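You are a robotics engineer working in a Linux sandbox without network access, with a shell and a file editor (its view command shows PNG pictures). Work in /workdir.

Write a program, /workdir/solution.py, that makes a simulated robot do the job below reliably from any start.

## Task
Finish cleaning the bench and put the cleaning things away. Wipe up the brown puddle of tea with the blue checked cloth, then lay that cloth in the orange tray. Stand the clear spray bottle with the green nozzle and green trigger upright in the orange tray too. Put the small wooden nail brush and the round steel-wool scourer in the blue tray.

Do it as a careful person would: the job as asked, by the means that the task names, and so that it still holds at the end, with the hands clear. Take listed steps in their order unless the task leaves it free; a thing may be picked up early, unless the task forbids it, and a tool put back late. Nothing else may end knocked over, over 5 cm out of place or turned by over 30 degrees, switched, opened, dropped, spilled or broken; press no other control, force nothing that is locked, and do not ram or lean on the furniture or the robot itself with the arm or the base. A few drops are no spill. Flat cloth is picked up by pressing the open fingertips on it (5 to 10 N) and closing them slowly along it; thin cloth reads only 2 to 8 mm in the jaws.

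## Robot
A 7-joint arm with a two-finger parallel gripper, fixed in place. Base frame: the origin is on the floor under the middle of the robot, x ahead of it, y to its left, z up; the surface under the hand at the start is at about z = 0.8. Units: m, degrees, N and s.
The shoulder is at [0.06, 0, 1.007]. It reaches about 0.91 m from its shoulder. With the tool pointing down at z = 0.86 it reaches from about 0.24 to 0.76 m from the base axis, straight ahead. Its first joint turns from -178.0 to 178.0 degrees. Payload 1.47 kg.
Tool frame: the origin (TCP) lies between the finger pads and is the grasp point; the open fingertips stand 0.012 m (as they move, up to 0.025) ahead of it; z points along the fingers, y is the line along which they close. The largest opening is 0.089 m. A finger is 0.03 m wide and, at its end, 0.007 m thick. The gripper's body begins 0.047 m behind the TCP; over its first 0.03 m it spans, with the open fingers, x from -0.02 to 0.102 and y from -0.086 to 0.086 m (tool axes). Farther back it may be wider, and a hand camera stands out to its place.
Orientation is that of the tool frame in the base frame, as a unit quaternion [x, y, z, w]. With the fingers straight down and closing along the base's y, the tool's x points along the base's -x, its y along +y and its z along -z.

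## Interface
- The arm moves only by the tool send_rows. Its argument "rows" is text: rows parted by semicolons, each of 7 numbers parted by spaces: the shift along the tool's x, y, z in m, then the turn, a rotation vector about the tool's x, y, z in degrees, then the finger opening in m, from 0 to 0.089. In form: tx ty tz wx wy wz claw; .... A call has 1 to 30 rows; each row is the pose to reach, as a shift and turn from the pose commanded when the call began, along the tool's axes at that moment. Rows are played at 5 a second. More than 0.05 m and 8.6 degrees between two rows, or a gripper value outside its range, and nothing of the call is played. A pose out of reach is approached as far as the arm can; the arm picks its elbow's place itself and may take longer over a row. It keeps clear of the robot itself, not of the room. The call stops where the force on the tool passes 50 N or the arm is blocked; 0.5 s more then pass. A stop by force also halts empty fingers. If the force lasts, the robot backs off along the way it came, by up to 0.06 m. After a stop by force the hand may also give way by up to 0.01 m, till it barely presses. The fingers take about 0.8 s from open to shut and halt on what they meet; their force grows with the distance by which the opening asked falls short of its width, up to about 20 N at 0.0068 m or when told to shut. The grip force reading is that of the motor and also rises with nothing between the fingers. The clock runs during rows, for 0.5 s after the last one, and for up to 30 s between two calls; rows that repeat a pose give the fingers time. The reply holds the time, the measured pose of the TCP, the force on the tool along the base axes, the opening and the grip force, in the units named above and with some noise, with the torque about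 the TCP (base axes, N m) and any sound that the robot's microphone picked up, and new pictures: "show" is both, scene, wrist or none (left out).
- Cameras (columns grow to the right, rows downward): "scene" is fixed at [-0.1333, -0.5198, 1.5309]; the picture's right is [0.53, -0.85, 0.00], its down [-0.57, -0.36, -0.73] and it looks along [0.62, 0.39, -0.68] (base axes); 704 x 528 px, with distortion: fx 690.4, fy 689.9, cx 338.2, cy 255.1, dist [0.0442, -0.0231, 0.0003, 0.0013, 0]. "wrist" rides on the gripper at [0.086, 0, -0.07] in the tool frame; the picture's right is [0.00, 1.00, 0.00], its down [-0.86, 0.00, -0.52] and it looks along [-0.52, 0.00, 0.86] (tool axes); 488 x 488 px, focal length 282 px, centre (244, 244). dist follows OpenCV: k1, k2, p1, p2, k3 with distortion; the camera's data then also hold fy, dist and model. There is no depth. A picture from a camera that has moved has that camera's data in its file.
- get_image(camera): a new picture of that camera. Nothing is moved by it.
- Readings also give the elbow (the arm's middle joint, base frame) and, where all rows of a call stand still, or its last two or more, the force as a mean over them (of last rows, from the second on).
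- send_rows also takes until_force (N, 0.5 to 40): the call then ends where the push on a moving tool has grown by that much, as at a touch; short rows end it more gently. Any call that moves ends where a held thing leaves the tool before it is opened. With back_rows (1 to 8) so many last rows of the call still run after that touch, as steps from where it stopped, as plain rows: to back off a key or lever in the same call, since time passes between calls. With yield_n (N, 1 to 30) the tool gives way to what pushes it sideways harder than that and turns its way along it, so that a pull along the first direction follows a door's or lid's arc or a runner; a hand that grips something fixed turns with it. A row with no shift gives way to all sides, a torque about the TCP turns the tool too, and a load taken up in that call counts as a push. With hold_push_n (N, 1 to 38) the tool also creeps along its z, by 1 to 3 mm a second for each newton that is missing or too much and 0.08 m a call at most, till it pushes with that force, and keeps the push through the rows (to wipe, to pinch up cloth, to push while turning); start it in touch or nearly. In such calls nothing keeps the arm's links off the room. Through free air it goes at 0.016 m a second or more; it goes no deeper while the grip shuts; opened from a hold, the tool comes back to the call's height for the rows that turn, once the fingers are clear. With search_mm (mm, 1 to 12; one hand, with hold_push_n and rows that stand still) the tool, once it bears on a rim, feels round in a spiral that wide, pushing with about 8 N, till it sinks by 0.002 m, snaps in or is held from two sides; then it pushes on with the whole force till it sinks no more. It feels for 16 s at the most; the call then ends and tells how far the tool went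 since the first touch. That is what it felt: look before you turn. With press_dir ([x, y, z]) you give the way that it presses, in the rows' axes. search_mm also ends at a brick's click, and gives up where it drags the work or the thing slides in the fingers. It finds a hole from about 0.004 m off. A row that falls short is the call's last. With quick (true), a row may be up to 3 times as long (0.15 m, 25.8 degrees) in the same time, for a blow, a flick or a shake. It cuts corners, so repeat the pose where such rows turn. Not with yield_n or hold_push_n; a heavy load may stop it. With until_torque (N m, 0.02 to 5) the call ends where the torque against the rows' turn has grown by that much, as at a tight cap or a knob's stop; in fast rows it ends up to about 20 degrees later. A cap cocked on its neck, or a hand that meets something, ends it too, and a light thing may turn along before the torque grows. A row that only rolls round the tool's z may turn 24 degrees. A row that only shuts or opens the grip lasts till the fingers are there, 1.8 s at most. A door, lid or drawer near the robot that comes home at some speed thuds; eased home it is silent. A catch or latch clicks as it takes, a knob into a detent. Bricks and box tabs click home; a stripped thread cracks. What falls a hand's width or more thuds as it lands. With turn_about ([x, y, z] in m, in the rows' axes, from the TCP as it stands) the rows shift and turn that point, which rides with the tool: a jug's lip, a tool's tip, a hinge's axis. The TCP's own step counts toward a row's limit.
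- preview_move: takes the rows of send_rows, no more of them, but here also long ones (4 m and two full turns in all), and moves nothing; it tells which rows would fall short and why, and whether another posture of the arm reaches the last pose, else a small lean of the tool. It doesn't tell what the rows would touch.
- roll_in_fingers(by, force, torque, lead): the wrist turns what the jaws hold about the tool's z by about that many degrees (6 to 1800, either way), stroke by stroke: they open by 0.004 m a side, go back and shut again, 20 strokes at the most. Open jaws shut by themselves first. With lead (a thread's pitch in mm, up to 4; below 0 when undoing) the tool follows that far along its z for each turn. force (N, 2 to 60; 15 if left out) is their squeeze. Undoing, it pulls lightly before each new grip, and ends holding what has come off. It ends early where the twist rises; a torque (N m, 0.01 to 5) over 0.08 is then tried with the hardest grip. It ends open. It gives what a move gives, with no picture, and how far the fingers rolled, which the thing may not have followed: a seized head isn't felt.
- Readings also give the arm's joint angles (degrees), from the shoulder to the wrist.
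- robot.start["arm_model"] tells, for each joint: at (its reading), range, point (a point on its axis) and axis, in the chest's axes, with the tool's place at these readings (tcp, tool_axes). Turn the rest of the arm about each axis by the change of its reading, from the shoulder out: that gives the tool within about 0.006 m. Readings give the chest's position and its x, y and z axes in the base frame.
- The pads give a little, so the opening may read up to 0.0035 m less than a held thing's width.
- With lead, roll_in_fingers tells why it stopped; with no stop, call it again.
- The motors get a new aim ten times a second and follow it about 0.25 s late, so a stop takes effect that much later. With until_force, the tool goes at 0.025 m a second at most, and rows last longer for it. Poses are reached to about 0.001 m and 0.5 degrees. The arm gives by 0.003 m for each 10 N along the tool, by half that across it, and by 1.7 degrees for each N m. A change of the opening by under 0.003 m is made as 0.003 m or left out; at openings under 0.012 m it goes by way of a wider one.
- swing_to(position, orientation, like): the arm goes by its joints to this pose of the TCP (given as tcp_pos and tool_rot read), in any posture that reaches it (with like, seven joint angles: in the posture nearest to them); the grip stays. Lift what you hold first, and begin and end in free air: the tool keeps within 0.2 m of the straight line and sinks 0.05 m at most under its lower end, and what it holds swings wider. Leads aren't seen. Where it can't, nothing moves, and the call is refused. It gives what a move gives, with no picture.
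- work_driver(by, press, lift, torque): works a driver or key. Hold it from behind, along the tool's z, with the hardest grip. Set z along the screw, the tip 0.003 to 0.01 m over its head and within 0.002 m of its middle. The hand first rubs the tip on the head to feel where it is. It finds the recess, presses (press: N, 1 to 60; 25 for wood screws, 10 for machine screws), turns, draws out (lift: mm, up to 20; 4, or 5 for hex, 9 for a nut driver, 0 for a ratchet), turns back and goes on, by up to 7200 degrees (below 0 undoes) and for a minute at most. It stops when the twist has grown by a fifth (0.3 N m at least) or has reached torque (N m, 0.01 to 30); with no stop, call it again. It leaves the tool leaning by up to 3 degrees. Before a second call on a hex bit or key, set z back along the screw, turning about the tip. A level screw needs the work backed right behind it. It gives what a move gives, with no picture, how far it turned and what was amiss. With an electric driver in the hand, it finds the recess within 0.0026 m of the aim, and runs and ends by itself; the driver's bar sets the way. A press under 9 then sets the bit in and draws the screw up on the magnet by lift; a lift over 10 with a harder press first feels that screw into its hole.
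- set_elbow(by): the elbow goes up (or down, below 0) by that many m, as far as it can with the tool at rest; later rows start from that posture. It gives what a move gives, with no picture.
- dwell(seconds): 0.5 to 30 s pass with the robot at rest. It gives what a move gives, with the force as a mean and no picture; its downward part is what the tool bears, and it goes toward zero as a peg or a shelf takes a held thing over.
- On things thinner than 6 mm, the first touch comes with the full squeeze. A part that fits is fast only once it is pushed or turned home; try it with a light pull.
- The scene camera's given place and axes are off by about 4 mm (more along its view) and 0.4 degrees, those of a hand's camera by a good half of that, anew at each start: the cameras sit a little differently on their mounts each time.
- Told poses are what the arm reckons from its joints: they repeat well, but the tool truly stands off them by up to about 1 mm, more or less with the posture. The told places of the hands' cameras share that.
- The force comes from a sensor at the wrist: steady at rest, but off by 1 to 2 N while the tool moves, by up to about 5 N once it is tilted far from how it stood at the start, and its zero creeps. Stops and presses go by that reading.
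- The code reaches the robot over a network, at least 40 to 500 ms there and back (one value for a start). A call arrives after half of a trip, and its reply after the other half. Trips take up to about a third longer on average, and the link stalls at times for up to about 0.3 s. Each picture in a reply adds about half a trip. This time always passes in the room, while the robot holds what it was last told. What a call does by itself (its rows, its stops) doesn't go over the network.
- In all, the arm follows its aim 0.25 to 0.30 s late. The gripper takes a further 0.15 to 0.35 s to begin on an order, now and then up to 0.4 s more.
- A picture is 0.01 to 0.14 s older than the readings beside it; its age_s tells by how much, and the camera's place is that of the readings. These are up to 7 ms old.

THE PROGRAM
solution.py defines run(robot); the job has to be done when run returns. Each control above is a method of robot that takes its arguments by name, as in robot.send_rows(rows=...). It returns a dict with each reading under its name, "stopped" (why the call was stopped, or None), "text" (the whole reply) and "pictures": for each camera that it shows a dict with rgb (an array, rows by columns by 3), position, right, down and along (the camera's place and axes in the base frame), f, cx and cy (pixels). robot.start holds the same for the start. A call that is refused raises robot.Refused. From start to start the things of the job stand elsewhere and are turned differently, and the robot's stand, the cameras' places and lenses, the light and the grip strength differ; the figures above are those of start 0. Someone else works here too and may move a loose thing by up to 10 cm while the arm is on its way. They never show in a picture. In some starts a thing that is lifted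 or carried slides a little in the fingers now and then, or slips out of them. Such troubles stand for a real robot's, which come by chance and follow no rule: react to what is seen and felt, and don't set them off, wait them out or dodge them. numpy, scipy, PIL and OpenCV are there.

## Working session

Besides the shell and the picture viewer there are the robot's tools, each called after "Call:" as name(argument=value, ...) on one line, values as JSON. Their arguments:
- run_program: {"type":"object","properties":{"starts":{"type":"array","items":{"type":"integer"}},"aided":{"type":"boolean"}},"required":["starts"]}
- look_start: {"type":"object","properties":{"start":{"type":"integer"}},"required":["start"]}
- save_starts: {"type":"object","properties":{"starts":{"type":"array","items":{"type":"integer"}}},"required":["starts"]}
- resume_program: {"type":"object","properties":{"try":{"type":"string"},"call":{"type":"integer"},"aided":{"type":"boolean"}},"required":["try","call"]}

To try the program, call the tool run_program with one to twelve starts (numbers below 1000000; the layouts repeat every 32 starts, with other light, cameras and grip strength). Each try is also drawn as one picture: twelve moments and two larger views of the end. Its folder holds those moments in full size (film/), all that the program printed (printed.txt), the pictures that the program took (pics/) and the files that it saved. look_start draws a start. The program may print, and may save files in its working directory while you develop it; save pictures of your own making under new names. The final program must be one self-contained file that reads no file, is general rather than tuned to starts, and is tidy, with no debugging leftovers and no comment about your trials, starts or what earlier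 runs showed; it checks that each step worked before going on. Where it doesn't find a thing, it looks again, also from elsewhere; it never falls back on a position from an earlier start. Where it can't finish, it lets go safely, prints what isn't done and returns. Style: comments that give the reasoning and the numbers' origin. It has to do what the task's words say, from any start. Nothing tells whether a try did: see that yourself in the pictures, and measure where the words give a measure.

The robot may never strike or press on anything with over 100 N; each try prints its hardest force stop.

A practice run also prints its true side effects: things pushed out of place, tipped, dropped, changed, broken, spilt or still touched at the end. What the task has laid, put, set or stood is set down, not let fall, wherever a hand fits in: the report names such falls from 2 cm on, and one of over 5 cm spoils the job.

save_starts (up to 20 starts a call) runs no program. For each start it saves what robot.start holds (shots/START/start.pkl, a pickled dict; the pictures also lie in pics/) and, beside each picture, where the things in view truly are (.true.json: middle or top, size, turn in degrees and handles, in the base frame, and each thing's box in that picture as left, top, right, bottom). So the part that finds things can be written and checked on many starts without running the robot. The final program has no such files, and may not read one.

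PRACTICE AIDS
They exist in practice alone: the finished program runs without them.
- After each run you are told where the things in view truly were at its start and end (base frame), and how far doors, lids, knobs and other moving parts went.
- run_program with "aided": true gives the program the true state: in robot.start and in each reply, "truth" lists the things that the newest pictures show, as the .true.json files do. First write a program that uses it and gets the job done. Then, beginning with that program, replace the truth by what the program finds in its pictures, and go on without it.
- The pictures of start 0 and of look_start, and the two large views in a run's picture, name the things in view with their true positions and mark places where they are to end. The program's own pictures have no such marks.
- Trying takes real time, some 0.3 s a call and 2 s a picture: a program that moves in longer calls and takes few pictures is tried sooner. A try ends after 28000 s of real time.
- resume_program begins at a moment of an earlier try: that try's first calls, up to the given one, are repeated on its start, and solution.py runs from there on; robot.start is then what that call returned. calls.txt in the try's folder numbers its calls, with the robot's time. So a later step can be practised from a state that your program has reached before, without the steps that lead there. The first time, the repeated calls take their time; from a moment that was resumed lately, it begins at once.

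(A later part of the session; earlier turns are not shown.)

View /workdir/view/m1.png

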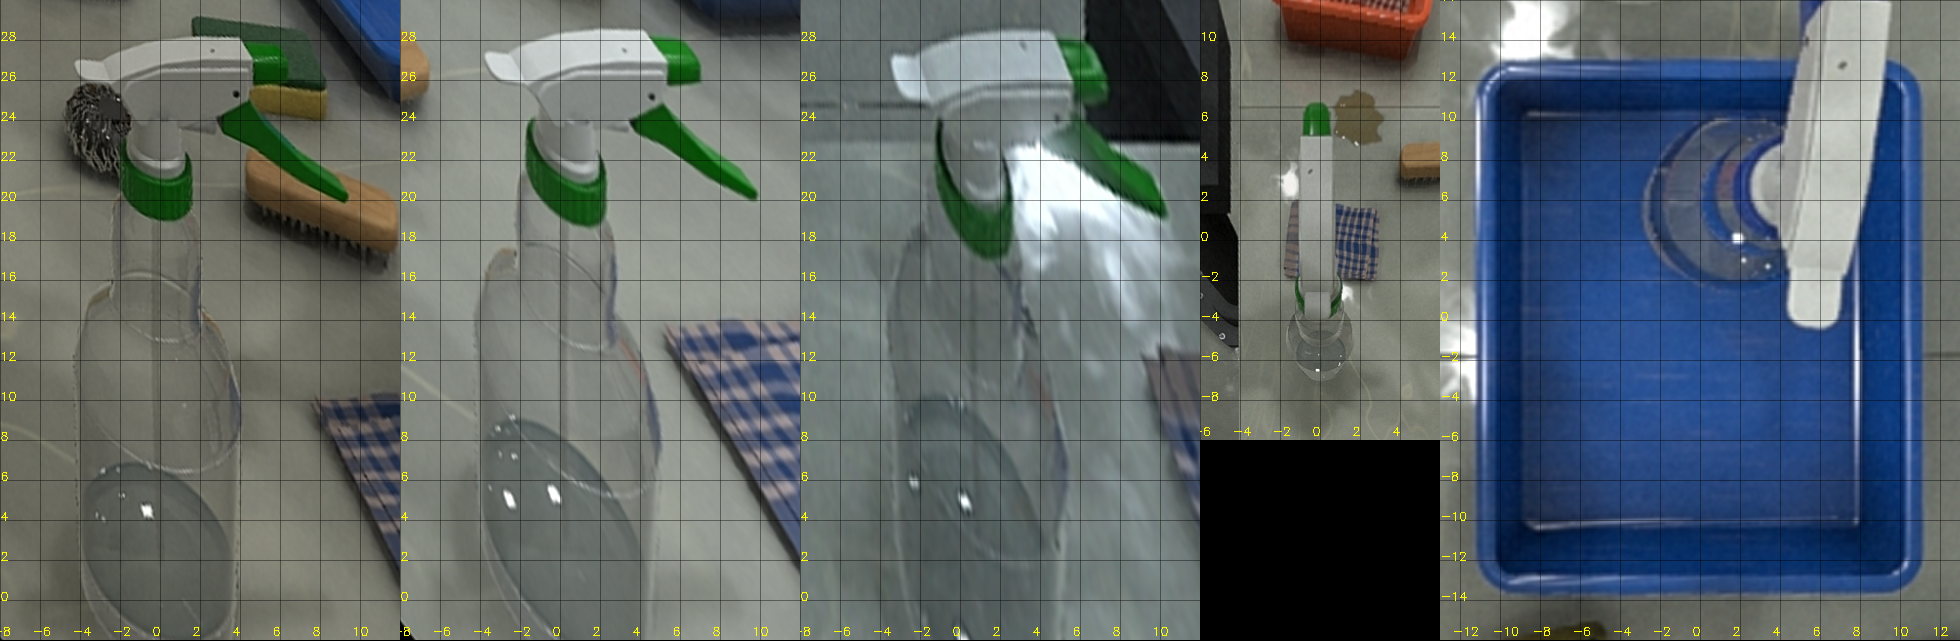

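```bash
cd /workdir; ls; ls dev runs view | head -100; cat dev/base.py; cat dev/mk.sh; cat dev/mont.py
```

```text
dev
pics
runs
shots
solution.py
start0
view
dev:
base.py
botview.py
e1.py
e2.py
e3.py
e4.py
e5.py
handview.py
mk.sh
mont.py
stat1.py
stat2.py
tab.py

runs:
003_start0
004_start0
005_start0
006_start11
006_start12
006_start14
006_start15
006_start2
006_start21
006_start22
006_start24
006_start27
006_start28
006_start3
006_start8
007_start0

view:
m1.png
m2.png
m3.png
import math, pickle, time, os
import cv2, numpy as np
from scipy.spatial.transform import Rotation as Rot
np.set_printoptions(precision=4, suppress=True, linewidth=200)
Z=np.array([0,0,1.])
def frame(yaw, lean=0.0, roll=0.0):
    """tool x toward heading yaw, fingers down, leaning toward heading by lean."""
    base=np.array([[1,0,0],[0,-1,0],[0,0,-1.]])
    return Rot.from_euler('ZYX',[yaw,-lean,roll],degrees=True).as_matrix()@base
class Hand:
    def __init__(s,robot):
        s.r=robot; s.last=robot.start; s.gap=0.089; s.n=0
    @property
    def p(s): return np.array(s.last['tcp_pos'],float)
    @property
    def R(s): return Rot.from_quat(s.last['tool_rot']).as_matrix()
    def log(s,tag):
        l=s.last
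        print(tag,'t',l['time'],'p',l['tcp_pos'],'F',l['wrist_force'],'gap',l['finger_gap'],l['grasp_force'],'q',l.get('joint angles'),'stop',l['stopped'])
    def rows(s,way,step=0.04,turn=8):
        p0,R0=s.p,s.R; p,R=p0,R0; rows=[]
        for w in way:
            q,Q=np.array(w[0],float),w[1]
            rv=Rot.from_matrix(R.T@Q).as_rotvec()
            n=max(1,math.ceil(np.linalg.norm(q-p)/step),math.ceil(np.degrees(np.linalg.norm(rv))/turn))
            for i in range(1,n+1):
                rows.append((p+(q-p)*i/n,R@Rot.from_rotvec(rv*i/n).as_matrix()))
            p,R=q,Q
        return rows
    def send(s,poses,gaps=None,**kw):
        p0,R0=s.p,s.R
        txt=[]
        for i,(p,R) in enumerate(poses):
            g=s.gap if gaps is None else gaps[i]
            txt.append(' '.join('%.5f'%v for v in [*(R0.T@(p-p0)),*Rot.from_matrix(R0.T@R).as_rotvec(degrees=True),g]))
        if gaps is not None: s.gap=gaps[-1]
        s.last=s.r.send_rows(rows=';'.join(txt),**kw)
        return s.last
    def go(s,*way,step=0.04,turn=8,**kw):
        rows=s.rows(way,step,turn)
        for i in range(0,len(rows),20):
            s.send(rows[i:i+20],**kw)
            if s.last['stopped']: break
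        s.log('go')
    def grip(s,gap,n=1,**kw):
        gs=list(np.linspace(s.gap,gap,n+1)[1:])
        s.send([(s.p,s.R)]*n,gs,**kw); s.log('grip')
    def pic(s,cam='wrist',tag=''):
        r=s.r.get_image(camera=cam)
        d=dict(r['pictures'][cam]); d['truth']=r.get('truth'); d['tag']=tag; d['cam']=cam
        d['reading']={k:v for k,v in s.last.items() if k not in('pictures','truth')}
        pickle.dump(d,open('v%03d_%s.pkl'%(s.n,tag),'wb')); s.n+=1
        return d
def polar(az,r,z): return np.array([0.06+r*math.cos(math.radians(az)),r*math.sin(math.radians(az)),z])
#!/bin/bash
cat /workdir/dev/base.py "$@" > /workdir/solution.py
import sys, cv2, numpy as np
def mont(files, out, cols=2, scale=1.0, labels=None):
    ims=[]
    for i,f in enumerate(files):
        im=cv2.imread(f) if isinstance(f,str) else f.copy()
        if scale!=1: im=cv2.resize(im,None,fx=scale,fy=scale,interpolation=cv2.INTER_AREA if scale<1 else cv2.INTER_CUBIC)
        lab=labels[i] if labels else (f[-32:] if isinstance(f,str) else str(i))
        cv2.putText(im,lab,(4,14),cv2.FONT_HERSHEY_SIMPLEX,0.45,(0,255,255),1)
        ims.append(im)
    h=max(i.shape[0] for i in ims); w=max(i.shape[1] for i in ims)
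    rows=(len(ims)+cols-1)//cols
    M=np.zeros((rows*h,cols*w,3),np.uint8)
    for i,im in enumerate(ims):
        M[(i//cols)*h:(i//cols)*h+im.shape[0],(i%cols)*w:(i%cols)*w+im.shape[1]]=im
    cv2.imwrite(out,M)
if __name__=='__main__':
    mont(sys.argv[4:],sys.argv[1],int(sys.argv[2]),float(sys.argv[3]))
```

```bash
cd /workdir; cat shots/0/pics/000_scene.true.json | head -c 5000; echo; cat shots/0/pics/000_scene.json; cat shots/0/pics/000_wrist.json; python -c "
import pickle
d=pickle.load(open('shots/0/start.pkl','rb'))
print(d.keys()); print(d['arm_model']); print(d['text'])"
```

```text
{"time_s": 0.0, "things": [{"name": "checked cloth", "centre": [0.367, -0.279, 0.803], "corners": [[0.444, -0.229, 0.801], [0.306, -0.22, 0.81], [0.293, -0.331, 0.804], [0.434, -0.341, 0.805]], "top_z": 0.813, "own_corners": [[0.434, -0.341, 0.805], [0.437, -0.337, 0.806], [0.419, -0.339, 0.809], [0.418, -0.334, 0.808]], "lies_open": 0.26, "box": [323, 328, 453, 443]}, {"name": "tray", "top": [0.411, 0.139, 0.804], "size": [0.23, 0.186], "yaw": -100.0}, {"name": "green-topped spray bottle", "centre": [0.35, -0.46, 0.907], "size": [0.079, 0.079, 0.214], "yaw": -90.0, "tilt": 0, "foot_top_z": [0.8, 1.014], "box": [483, 346, 571, 488]}, {"name": "nail brush", "centre": [0.515, -0.171, 0.817], "size": [0.095, 0.036, 0.034], "yaw": -177.0, "tilt": 0, "foot_top_z": [0.8, 0.834], "box": [349, 248, 395, 300]}, {"name": "tray", "top": [0.76, -0.04, 0.804], "size": [0.23, 0.186], "yaw": -90.0}, {"name": "steel scourer", "centre": [0.653, -0.413, 0.817], "size": [0.074, 0.074, 0.035], "yaw": 26.0, "tilt": 0, "foot_top_z": [0.8, 0.835], "box": [538, 259, 591, 301]}, {"name": "green nozzle", "centre": [0.35, -0.406, 1.064], "handles": [[0.35, -0.405, 1.064]], "moves": "turns", "axis": [0.0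, -1.0, 0.0], "pivot": [0.35, -0.41, 1.064], "now": 0.0, "shut_open": [0.0, 90.0], "box": [495, 273, 519, 296]}, {"name": "green trigger", "centre": [0.35, -0.405, 1.028], "handles": [[0.35, -0.39, 1.016]], "moves": "turns", "axis": [-1.0, 0.0, 0.0], "pivot": [0.35, -0.424, 1.056], "now": -0.0, "shut_open": [0.0, 30.0], "box": [459, 298, 526, 320]}, {"name": "checked cloth", "centre": [0.411, 0.084, 0.807], "corners": [[0.496, 0.119, 0.805], [0.362, 0.152, 0.814], [0.329, 0.046, 0.808], [0.466, 0.011, 0.809]], "top_z": 0.817, "own_corners": [[0.466, 0.011, 0.809], [0.47, 0.015, 0.81], [0.452, 0.015, 0.813], [0.451, 0.021, 0.813]], "lies_open": 0.27, "box": [138, 221, 242, 294]}, {"name": "plastic tray", "centre": [0.411, 0.139, 0.826], "size": [0.27, 0.226, 0.053], "yaw": -100.0, "tilt": 0, "foot_top_z": [0.8, 0.853], "box": [53, 162, 272, 318]}, {"name": "spray head", "centre": [0.35, -0.458, 0.941], "size": [0.085, 0.034, 0.263], "yaw": -90.0, "tilt": 0, "foot_top_z": [0.81, 1.072], "box": [512, 277, 608, 450]}, {"name": "spray head", "centre": [0.771, 0.022, 0.945], "size": [0.085, 0.034, 0.263], "yaw": -97.0, "tilt": 0, "foot_top_z": [0.814, 1.076], "box": [328, 5, 375, 135]}, {"name": "blue nozzle", "centre": [0.778, 0.073, 1.068], "handles": [[0.778, 0.074, 1.068]], "moves": "turns", "axis": [-0.12, -0.99, 0.0], "pivot": [0.777, 0.069, 1.068], "now": 0.0, "shut_open": [0.0, 90.0], "box": [320, 4, 332, 16]}, {"name": "blue trigger", "centre": [0.778, 0.074, 1.032], "handles": [[0.78, 0.089, 1.02]], "moves": "turns", "axis": [-0.99, 0.12, 0.0], "pivot": [0.775, 0.055, 1.06], "now": -0.0, "shut_open": [0.0, 30.0], "box": [307, 21, 338, 43]}, {"name": "sponge", "centre": [0.69, -0.26, 0.816], "corners": [[0.729, -0.298, 0.803], [0.71, -0.21, 0.803], [0.651, -0.223, 0.803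], [0.67, -0.31, 0.829]], "top_z": 0.832, "box": [443, 206, 511, 257]}, {"name": "blue-topped spray bottle", "centre": [0.771, 0.019, 0.911], "size": [0.079, 0.079, 0.214], "yaw": -97.0, "tilt": 0, "foot_top_z": [0.804, 1.018], "box": [329, 59, 375, 168]}]}
{"position": [-0.1333, -0.5198, 1.5309], "right": [0.5323, -0.8465, 0.0], "down": [-0.5749, -0.3615, -0.7341], "along": [0.6214, 0.3908, -0.6791], "f": 690.4, "cx": 338.2, "cy": 255.1, "fy": 689.9, "dist": [0.0442, -0.0231, 0.0003, 0.0013, 0], "model": "radial", "age_s": 0.095}{"position": [0.2965, -0.0872, 1.158], "right": [0.0002, 1.0, -0.002], "down": [0.8551, 0.0009, 0.5184], "along": [0.5184, -0.0019, -0.8551], "f": 281.8, "cx": 244.0, "cy": 244.0, "age_s": 0.09}dict_keys(['stopped', 'text', 'time', 'tcp_pos', 'tool_rot', 'wrist_force', 'torque', 'finger_gap', 'grasp_force', 'joint angles', 'elbow', 'chest position', 'chest axes', 'pictures', 'arm_model'])
{'at': [-35.87, -29.38, 15.46, 123.44, 7.53, 84.99, 157.07], 'range': [[-175.0, 175.0], [-116.0, 118.0], [-175.0, 175.0], [-3.0, 181.0], [-175.0, 175.0], [-95.0, 178.0], [-175.0, 175.0]], 'point': [[0.06, 0.0, 0.0], [0.06, 0.0, 0.0], [-0.0565, 0.0842, 0.2553], [-0.0125, 0.0697, 0.2801], [0.3117, -0.0566, 0.3273], [0.3117, -0.0566, 0.3273], [0.3818, -0.0864, 0.2304]], 'axis': [[0.0, 0.0, 1.0], [0.586, 0.8103, 0.0], [-0.3975, 0.2874, 0.8714], [0.3765, 0.9171, -0.1308], [0.9173, -0.3888, -0.0858], [0.3902, 0.9207, -0.0002], [0.0014, -0.0008, -1.0]], 'slides': [False, False, False, False, False, False, False], 'tcp': [0.382, -0.0865, 0.0806], 'tool_axes': [[-1.0, 0.0007, -0.0014], [0.0007, 1.0, -0.0008], [0.0014, -0.0008, -1.0]]}
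time: 0.0
tcp_pos: [0.382, -0.0866, 1.0874]
tool_rot: [0.0, 1.0, 0.0, 0.001]
wrist_force: [0.0, 0.0, 0.0]
torque: [0.0, 0.0, 0.0]
finger_gap: 0.0888
grasp_force: 0.0
joint angles: [-35.9, -29.4, 15.5, 123.4, 7.5, 85.0, 157.1]
elbow: [-0.013, 0.0701, 1.2871]
chest position: [0.0001, 0.0, 1.0069]
chest axes: [[1.0, -0.0002, 0.0], [0.0002, 1.0, 0.0], [0.0, 0.0, 1.0]]
```

View /workdir/start0/pics/000_scene.png

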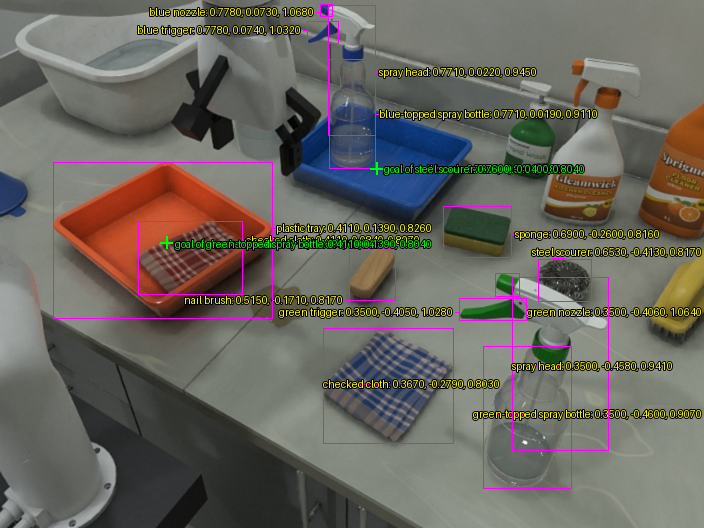

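```bash
cd /workdir; cat dev/tab.py; python dev/tab.py | head -50; ls runs/006_start3; cat dev/e4.py; cat dev/e3.py
```

```text
import json,pickle,glob,numpy as np
for s in range(40):
    st=pickle.load(open(f'shots/{s}/start.pkl','rb'))
    T=json.load(open(f'shots/{s}/pics/000_scene.true.json'))['things']
    def g(n): return [t for t in T if t['name']==n]
    def f(t): 
        c=t.get('centre',t.get('top'))
        return '%.3f %.3f'%(c[0],c[1])+(' y%4d'%t['yaw'] if 'yaw' in t else '')
    out=f'{s:2d} tcp '+' '.join('%.2f'%v for v in st['tcp_pos'])+' sh%.3f'%st['chest position'][2]
    for n,k in [('checked cloth','C'),('green-topped spray bottle','G'),('nail brush','B'),('steel scourer','S'),('tray','T'),('blue-topped spray bottle','BB')]:
        out+=f' |{k} '+','.join(f(t) for t in sorted(g(n),key=lambda t:t.get('centre',t.get('top'))[1]))
    print(out)
names=set()
for s in range(40):
    for t in json.load(open(f'shots/{s}/pics/000_scene.true.json'))['things']: names.add((t['name'],tuple(t.get('size',())),tuple(t.get('foot_top_z',()))))
for n in sorted(names): print(n)
 0 tcp 0.38 -0.09 1.09 sh1.007 |C 0.367 -0.279,0.411 0.084 |G 0.350 -0.460 y -90 |B 0.515 -0.171 y-177 |S 0.653 -0.413 y  26 |T 0.760 -0.040 y -90,0.411 0.139 y-100 |BB 0.771 0.019 y -97
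 1 tcp 0.37 0.15 1.06 sh1.007 |C 0.367 -0.229,0.383 0.262 |G 0.350 -0.410 y -90 |B 0.552 -0.447 y-177 |S 0.526 -0.184 y  95 |T 0.760 0.010 y -90,0.408 0.213 y 106 |BB 0.771 0.069 y -97
 2 tcp 0.47 -0.24 1.09 sh1.007 |C 0.367 -0.229 |G 0.350 -0.410 y -90 |B 0.661 -0.409 y-143 |S 0.549 -0.206 y 152 |T 0.430 0.198 y -86 |BB 
 3 tcp 0.41 -0.05 1.09 sh1.007 |C 0.417 -0.279,0.449 0.160 |G 0.400 -0.460 y -90 |B 0.616 -0.468 y  75 |S 0.762 -0.373 y -86 |T 0.802 -0.054 y 178,0.442 0.214 y -94 |BB 
 4 tcp 0.37 0.14 1.12 sh1.007 |C 0.317 -0.229,0.384 0.254 |G 0.300 -0.410 y -90 |B 0.477 -0.420 y 163 |S 0.629 -0.404 y  36 |T 0.710 0.010 y -90,0.404 0.203 y 101 |BB 0.721 0.069 y -97
 5 tcp 0.45 -0.12 1.05 sh1.007 |C 0.317 -0.229 |G 0.300 -0.410 y -90 |B 0.458 -0.219 y-141 |S 0.583 -0.384 y -92 |T 0.710 0.010 y -90,0.297 0.238 y  89 |BB 0.721 0.069 y -97
 6 tcp 0.45 -0.28 1.15 sh1.007 |C 0.417 -0.229 |G 0.400 -0.410 y -90 |B 0.587 -0.176 y -41 |S 0.702 -0.414 y -15 |T 0.810 0.010 y -90,0.384 0.201 y -97 |BB 
 7 tcp 0.29 -0.31 1.07 sh1.007 |C 0.367 -0.229 |G 0.350 -0.410 y -90 |B 0.570 -0.329 y -50 |S 0.724 -0.344 y-177 |T 0.760 0.010 y -90,0.470 0.212 y-169 |BB 
 8 tcp 0.37 0.12 1.08 sh1.007 |C 0.367 -0.229,0.367 0.160 |G 0.350 -0.410 y -90 |B 0.602 -0.155 y -74 |S 0.653 -0.388 y  13 |T 0.760 0.010 y -90,0.355 0.214 y -88 |BB 0.771 0.069 y -97
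 9 tcp 0.24 -0.43 1.13 sh1.007 |C 0.367 -0.279 |G 0.350 -0.460 y -90 |B 0.517 -0.300 y -84 |S 0.709 -0.435 y  -7 |T 0.346 0.165 y  42 |BB 
10 tcp 0.39 -0.04 1.05 sh1.007 |C 0.367 -0.229,0.422 0.210 |G 0.350 -0.410 y -90 |B 0.441 -0.552 y  58 |S 0.571 -0.113 y  99 |T 0.760 0.010 y -90,0.396 0.258 y -73 |BB 0.771 0.069 y -97
11 tcp 0.27 -0.39 1.08 sh1.007 |C 0.417 -0.229 |G 0.400 -0.410 y -90 |B 0.644 -0.097 y -58 |S 0.594 -0.537 y -33 |T 0.810 0.010 y -90,0.368 0.281 y  83 |BB 
12 tcp 0.41 -0.03 1.15 sh1.007 |C 0.367 -0.229,0.341 0.239 |G 0.350 -0.410 y -90 |B 0.531 -0.228 y 157 |S 0.614 -0.382 y  64 |T 0.729 -0.008 y 170,0.389 0.212 y 140 |BB 
13 tcp 0.48 -0.20 1.10 sh1.007 |C 0.367 -0.179 |G 0.350 -0.360 y -90 |B 0.589 -0.076 y-115 |S 0.723 -0.321 y-164 |T 0.760 0.060 y -90,0.378 0.289 y -24 |BB 
14 tcp 0.36 -0.07 1.11 sh1.007 |C 0.417 -0.229,0.362 0.260 |G 0.400 -0.410 y -90 |B 0.541 -0.111 y-101 |S 0.614 -0.330 y 164 |T 0.810 0.010 y -90,0.378 0.208 y  96 |BB 
15 tcp 0.39 -0.17 1.07 sh1.007 |C 0.417 -0.229,0.397 0.131 |G 0.400 -0.410 y -90 |B 0.605 -0.541 y -89 |S 0.574 -0.227 y-103 |T 0.810 0.010 y -90,0.395 0.186 y -99 |BB 
16 tcp 0.39 -0.00 1.07 sh1.007 |C 0.367 -0.229,0.315 0.269 |G 0.350 -0.410 y -90 |B 0.552 -0.372 y-125 |S 0.513 -0.497 y-113 |T 0.760 0.010 y -90,0.362 0.241 y 138 |BB 0.771 0.070 y -97
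17 tcp 0.40 -0.25 1.11 sh1.007 |C 0.317 -0.179 |G 0.300 -0.360 y -90 |B 0.581 -0.274 y 137 |S 0.514 -0.147 y  -3 |T 0.710 0.060 y -90,0.326 0.272 y  25 |BB 
18 tcp 0.44 -0.24 1.10 sh1.007 |C 0.367 -0.229 |G 0.350 -0.410 y -90 |B 0.553 -0.226 y -61 |S 0.623 -0.350 y  56 |T 0.760 0.010 y -90,0.376 0.166 y  -4 |BB 
19 tcp 0.47 -0.22 1.06 sh1.007 |C 0.417 -0.179 |G 0.400 -0.360 y -90 |B 0.497 -0.302 y  83 |S 0.629 -0.079 y -59 |T 0.810 0.060 y -90,0.430 0.323 y -89 |BB 
20 tcp 0.45 -0.04 1.14 sh1.007 |C 0.367 -0.229,0.433 0.198 |G 0.350 -0.410 y -90 |B 0.518 -0.097 y  24 |S 0.707 -0.394 y  69 |T 0.760 0.010 y -90,0.409 0.248 y -75 |BB 0.771 0.069 y -97
21 tcp 0.36 0.15 1.13 sh1.007 |C 0.421 0.169 |G 0.537 0.029 y -45 |B 0.433 0.364 y-164 |S 0.665 0.075 y -45 |T 0.172 0.503 y-138,0.534 0.594 y  34 |BB 
22 tcp 0.43 -0.10 1.09 sh1.007 |C 0.317 -0.179 |G 0.300 -0.360 y -90 |B 0.450 -0.293 y-111 |S 0.623 -0.314 y 149 |T 0.676 0.041 y 172,0.358 0.312 y  74 |BB 0.733 0.022 y 165
23 tcp 0.36 0.01 1.10 sh1.007 |C 0.367 -0.229,0.366 0.147 |G 0.350 -0.410 y -90 |B 0.514 -0.481 y -90 |S 0.586 -0.336 y  -2 |T 0.760 0.010 y -90,0.368 0.202 y-103 |BB 
24 tcp 0.44 -0.02 1.13 sh1.007 |C 0.317 -0.279,0.396 0.122 |G 0.300 -0.460 y -90 |B 0.457 -0.377 y 153 |S 0.510 -0.229 y-154 |T 0.732 -0.045 y-180,0.355 0.158 y -52 |BB 0.792 -0.056 y 173
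25 tcp 0.40 -0.04 1.05 sh1.007 |C 0.417 -0.229,0.505 0.154 |G 0.400 -0.410 y -90 |B 0.621 -0.385 y 100 |S 0.749 -0.370 y  66 |T 0.810 0.010 y -90,0.481 0.204 y -75 |BB 
26 tcp 0.42 0.07 1.13 sh1.007 |C 0.367 -0.229,0.461 0.174 |G 0.350 -0.410 y -90 |B 0.458 -0.398 y-165 |S 0.622 -0.399 y  63 |T 0.760 0.010 y -90,0.406 0.174 y -10 |BB 0.771 0.069 y -97
27 tcp 0.45 -0.11 1.09 sh1.007 |C 0.317 -0.229 |G 0.300 -0.410 y -90 |B 0.429 -0.382 y-178 |S 0.467 -0.503 y 122 |T 0.754 0.001 y-178,0.332 0.256 y 170 |BB 0.814 -0.008 y 175
28 tcp 0.39 0.02 1.05 sh1.007 |C 0.317 -0.229,0.285 0.310 |G 0.300 -0.410 y -90 |B 0.454 -0.201 y -86 |S 0.418 -0.416 y  40 |T 0.735 -0.006 y  -4,0.280 0.255 y  74 |BB 0.676 0.008 y -11
29 tcp 0.33 -0.33 1.15 sh1.007 |C 0.367 -0.279 |G 0.350 -0.460 y -90 |B 0.531 -0.208 y -61 |S 0.525 -0.446 y   3 |T 0.796 -0.061 y-174,0.394 0.183 y  75 |BB 
30 tcp 0.44 -0.14 1.14 sh1.007 |C 0.417 -0.229,0.366 0.149 |G 0.400 -0.410 y -90 |B 0.558 -0.477 y  56 |S 0.726 -0.386 y-110 |T 0.810 0.010 y -90,0.418 0.166 y-173 |BB 
31 tcp 0.38 -0.26 1.07 sh1.007 |C 0.317 -0.279 |G 0.300 -0.460 y -90 |B 0.440 -0.197 y 128 |S 0.564 -0.403 y-110 |T 0.710 -0.040 y -90,0.403 0.206 y  90 |BB 
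32 tcp 0.47 -0.15 1.12 sh1.007 |C 0.367 -0.279,0.411 0.084 |G 0.350 -0.460 y -90 |B 0.515 -0.171 y-177 |S 0.653 -0.413 y  26 |T 0.760 -0.040 y -90,0.411 0.139 y-100 |BB 0.771 0.019 y -97
33 tcp 0.45 -0.23 1.06 sh1.007 |C 0.367 -0.229 |G 0.350 -0.410 y -90 |B 0.552 -0.447 y-177 |S 0.526 -0.184 y  95 |T 0.408 0.213 y 106 |BB 
34 tcp 0.25 -0.30 1.06 sh1.007 |C 0.367 -0.229 |G 0.350 -0.410 y -90 |B 0.661 -0.409 y-143 |S 0.549 -0.206 y 152 |T 0.430 0.198 y -86 |BB 
35 tcp 0.40 -0.30 1.08 sh1.007 |C 0.417 -0.279 |G 0.400 -0.460 y -90 |B 0.616 -0.468 y  75 |S 0.762 -0.373 y -86 |T 0.802 -0.054 y 178,0.442 0.214 y -94 |BB 
36 tcp 0.39 -0.02 1.09 sh1.007 |C 0.317 -0.229,0.384 0.254 |G 0.300 -0.410 y -90 |B 0.477 -0.420 y 163 |S 0.629 -0.404 y  36 |T 0.710 0.010 y -90,0.404 0.203 y 101 |BB 0.721 0.069 y -97
37 tcp 0.22 -0.31 1.08 sh1.007 |C 0.317 -0.229 |G 0.300 -0.410 y -90 |B 0.458 -0.219 y-141 |S 0.583 -0.384 y -92 |T 0.710 0.010 y -90,0.297 0.238 y  89 |BB 
38 tcp 0.43 -0.18 1.08 sh1.007 |C 0.417 -0.229,0.388 0.146 |G 0.400 -0.410 y -90 |B 0.587 -0.176 y -41 |S 0.702 -0.414 y -15 |T 0.810 0.010 y -90,0.384 0.201 y -97 |BB 
39 tcp 0.45 -0.11 1.09 sh1.007 |C 0.367 -0.229,0.419 0.191 |G 0.350 -0.410 y -90 |B 0.570 -0.329 y -50 |S 0.724 -0.344 y-177 |T 0.760 0.010 y -90,0.470 0.212 y-169 |BB 0.771 0.069 y -97
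('blue nozzle', (), ())
('blue trigger', (), ())
('blue-topped spray bottle', (0.079, 0.079, 0.214), (0.804, 1.018))
('checked cloth', (), ())
('funnel', (0.135, 0.115, 0.125), (0.8, 0.925))
('green nozzle', (), ())
('green trigger', (), ())
('green-topped spray bottle', (0.079, 0.079, 0.214), (0.8, 1.014))
('kitchen cleaner', (0.111, 0.058, 0.27), (0.8, 1.07))
('kitchen cleaner trigger', (), ())
calls.txt
film
film.png
pics
printed.txt
solution.py
v000_sv.pkl
v001_sv.pkl
v002_sv.pkl
v003_sv.pkl
v004_sv.pkl
v005_sv.pkl
v006_sv.pkl
v007_sv.pkl
v008_sv.pkl
v009_sv.pkl
v010_sv.pkl
v011_sc.pkl
def V(*a): return np.array(a,float)
def run(robot):
    h=Hand(robot); h.log('start')
    tr=robot.start['truth']
    bt=max([t for t in tr if t['name']=='tray'],key=lambda t:np.hypot(*t['top'][:2]))['top']
    a0=math.degrees(math.atan2(bt[1],bt[0]-0.06))
    if np.hypot(*bt[:2])<0.65: a0=0
    h.go((np.array([*h.p[:2],1.22]),h.R))
    az=math.degrees(math.atan2(h.p[1],h.p[0]-0.06))
    y0=math.degrees(math.atan2(h.R[1,0],h.R[0,0])); j7=h.last['joint angles'][6]
    sg=np.sign(j7)
    h.go((h.p,frame(y0+sg*80)),(h.p,frame(az)))
    for a in (45,20,-10,-38,-65):
        h.go((polar(a+a0,0.36,1.3),frame(a+a0,25))); h.pic(tag='sv'); 
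    for a in (-58,-36,-14,8,30):
        h.go((polar(a+a0,0.58,1.27),frame(a+a0,30))); h.pic(tag='sv'); 
    h.go((polar(a0,0.36,1.3),frame(a0,45))); h.pic(tag='sv'); 
    h.pic('scene','sc')
    q=list(h.last['joint angles']); q[0]=a0; q[2]=0; q[4]=0; q[6]=0
    h.last=robot.swing_to(position=h.last['tcp_pos'],orientation=h.last['tool_rot'],like=q); h.log('swing')
def show(h,name,what=()):
    tr=[]
    for cam in ('scene','wrist'):
        d=h.pic(cam,tag=name); tr=d['truth'] or tr
    for t in tr:
        if t['name'] in what: print('   ',{k:t[k] for k in ('name','centre','corners','top_z','lies_open','yaw','tilt') if k in t})
def V(*a): return np.array(a,float)
def run(robot):
    h=Hand(robot); h.log('start'); h.gap=0
    T=V(0.411,0.139,0); u=V(-0.174,-0.985,0); v=V(0.985,-0.174,0)
    R=frame(-100)
    c=T-0.05*u-0.058*v
    h.go((V(*h.p[:2],0.96),h.R),(c+Z*0.96,R),step=0.025)
    h.go((c+Z*0.87,R),step=0.015); show(h,'lay',['checked cloth'])
    h.go((c+Z*0.83,R),until_force=2,step=0.005); show(h,'lay',['checked cloth'])
    h.grip(0.025,4)
    h.go((c+Z*0.92,R),step=0.01); show(h,'laid',['checked cloth'])
    h.gap=0.089
    h.go((c+Z*1.2,R))
    b=V(0.351,-0.465,0); R=frame(-93)
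    h.go((b+Z*1.2,R),(b+Z*1.1,R)); h.gap=0.06
    h.go((b+Z*1.045,R),until_force=3,step=0.01); show(h,'bot',['green-topped spray bottle'])
    h.grip(0.0,8); h.send([(h.p,h.R)]*4); print(h.last['text'])
    h.go((b+Z*1.13,R),step=0.01); h.send([(h.p,h.R)]*4); print(h.last['text']); show(h,'bot',['green-topped spray bottle'])
    c=T-0.062*u+0.04*v; R2=frame(-20)
    h.go((V(0.42,-0.15,1.13),frame(-55)),(c+Z*1.13,R2),step=0.02,turn=4); show(h,'bot',['green-topped spray bottle'])
    h.go((c+Z*1.065,R2),step=0.01)
    h.go((c+Z*1.04,R2),until_force=2,step=0.003); h.send([(h.p,h.R)]*4); h.log('still'); show(h,'bot',['green-topped spray bottle'])
    h.grip(0.06,6)
    h.go((c+Z*1.1,R2),step=0.015); h.gap=0.089
    h.go((c+Z*1.2,R2)); show(h,'bot',['green-topped spray bottle'])
    for name,c,yaw,gap,d in (('nail brush',V(0.515,-0.171,0),3,0.065,V(0.715,-0.035,0)),('steel scourer',V(0.653,-0.413,0),-20,0.089,V(0.76,-0.10,0))):
        R=frame(yaw,18)
        h.go((V(0.5,-0.17,1.2),R),(c+Z*0.92,R)); show(h,'pre'); h.gap=gap
        h.go((c+Z*0.86,R))
        h.go((c+Z*0.83,R),until_force=3,step=0.01)
        h.grip(0.0,8); h.send([(h.p,h.R)]*4); h.log('still'); show(h,'held',[name])
        h.go((c+Z*0.92,R),step=0.01); h.send([(h.p,h.R)]*4); h.log('still');show(h,'held',[name])
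        R=frame(-5 if gap<0.07 else -25,18)
        h.go((d+Z*0.92,R),step=0.02)
        h.go((d+Z*0.825,R),until_force=2,step=0.005); show(h,'put',[name])
        h.grip(h.last['finger_gap']+0.014 if gap<0.07 else 0.085,3)
        h.go((d+Z*0.92,R),step=0.01); show(h,'put',[name])
        h.go((V(0.55,-0.15,0.95),R)); h.gap=0.089
```

```bash
cd /workdir; python dev/mont.py view/m1.png 4 0.75 $(ls runs/006_start3/pics/*wrist.png | head -12)
```

```text
(no output)
```

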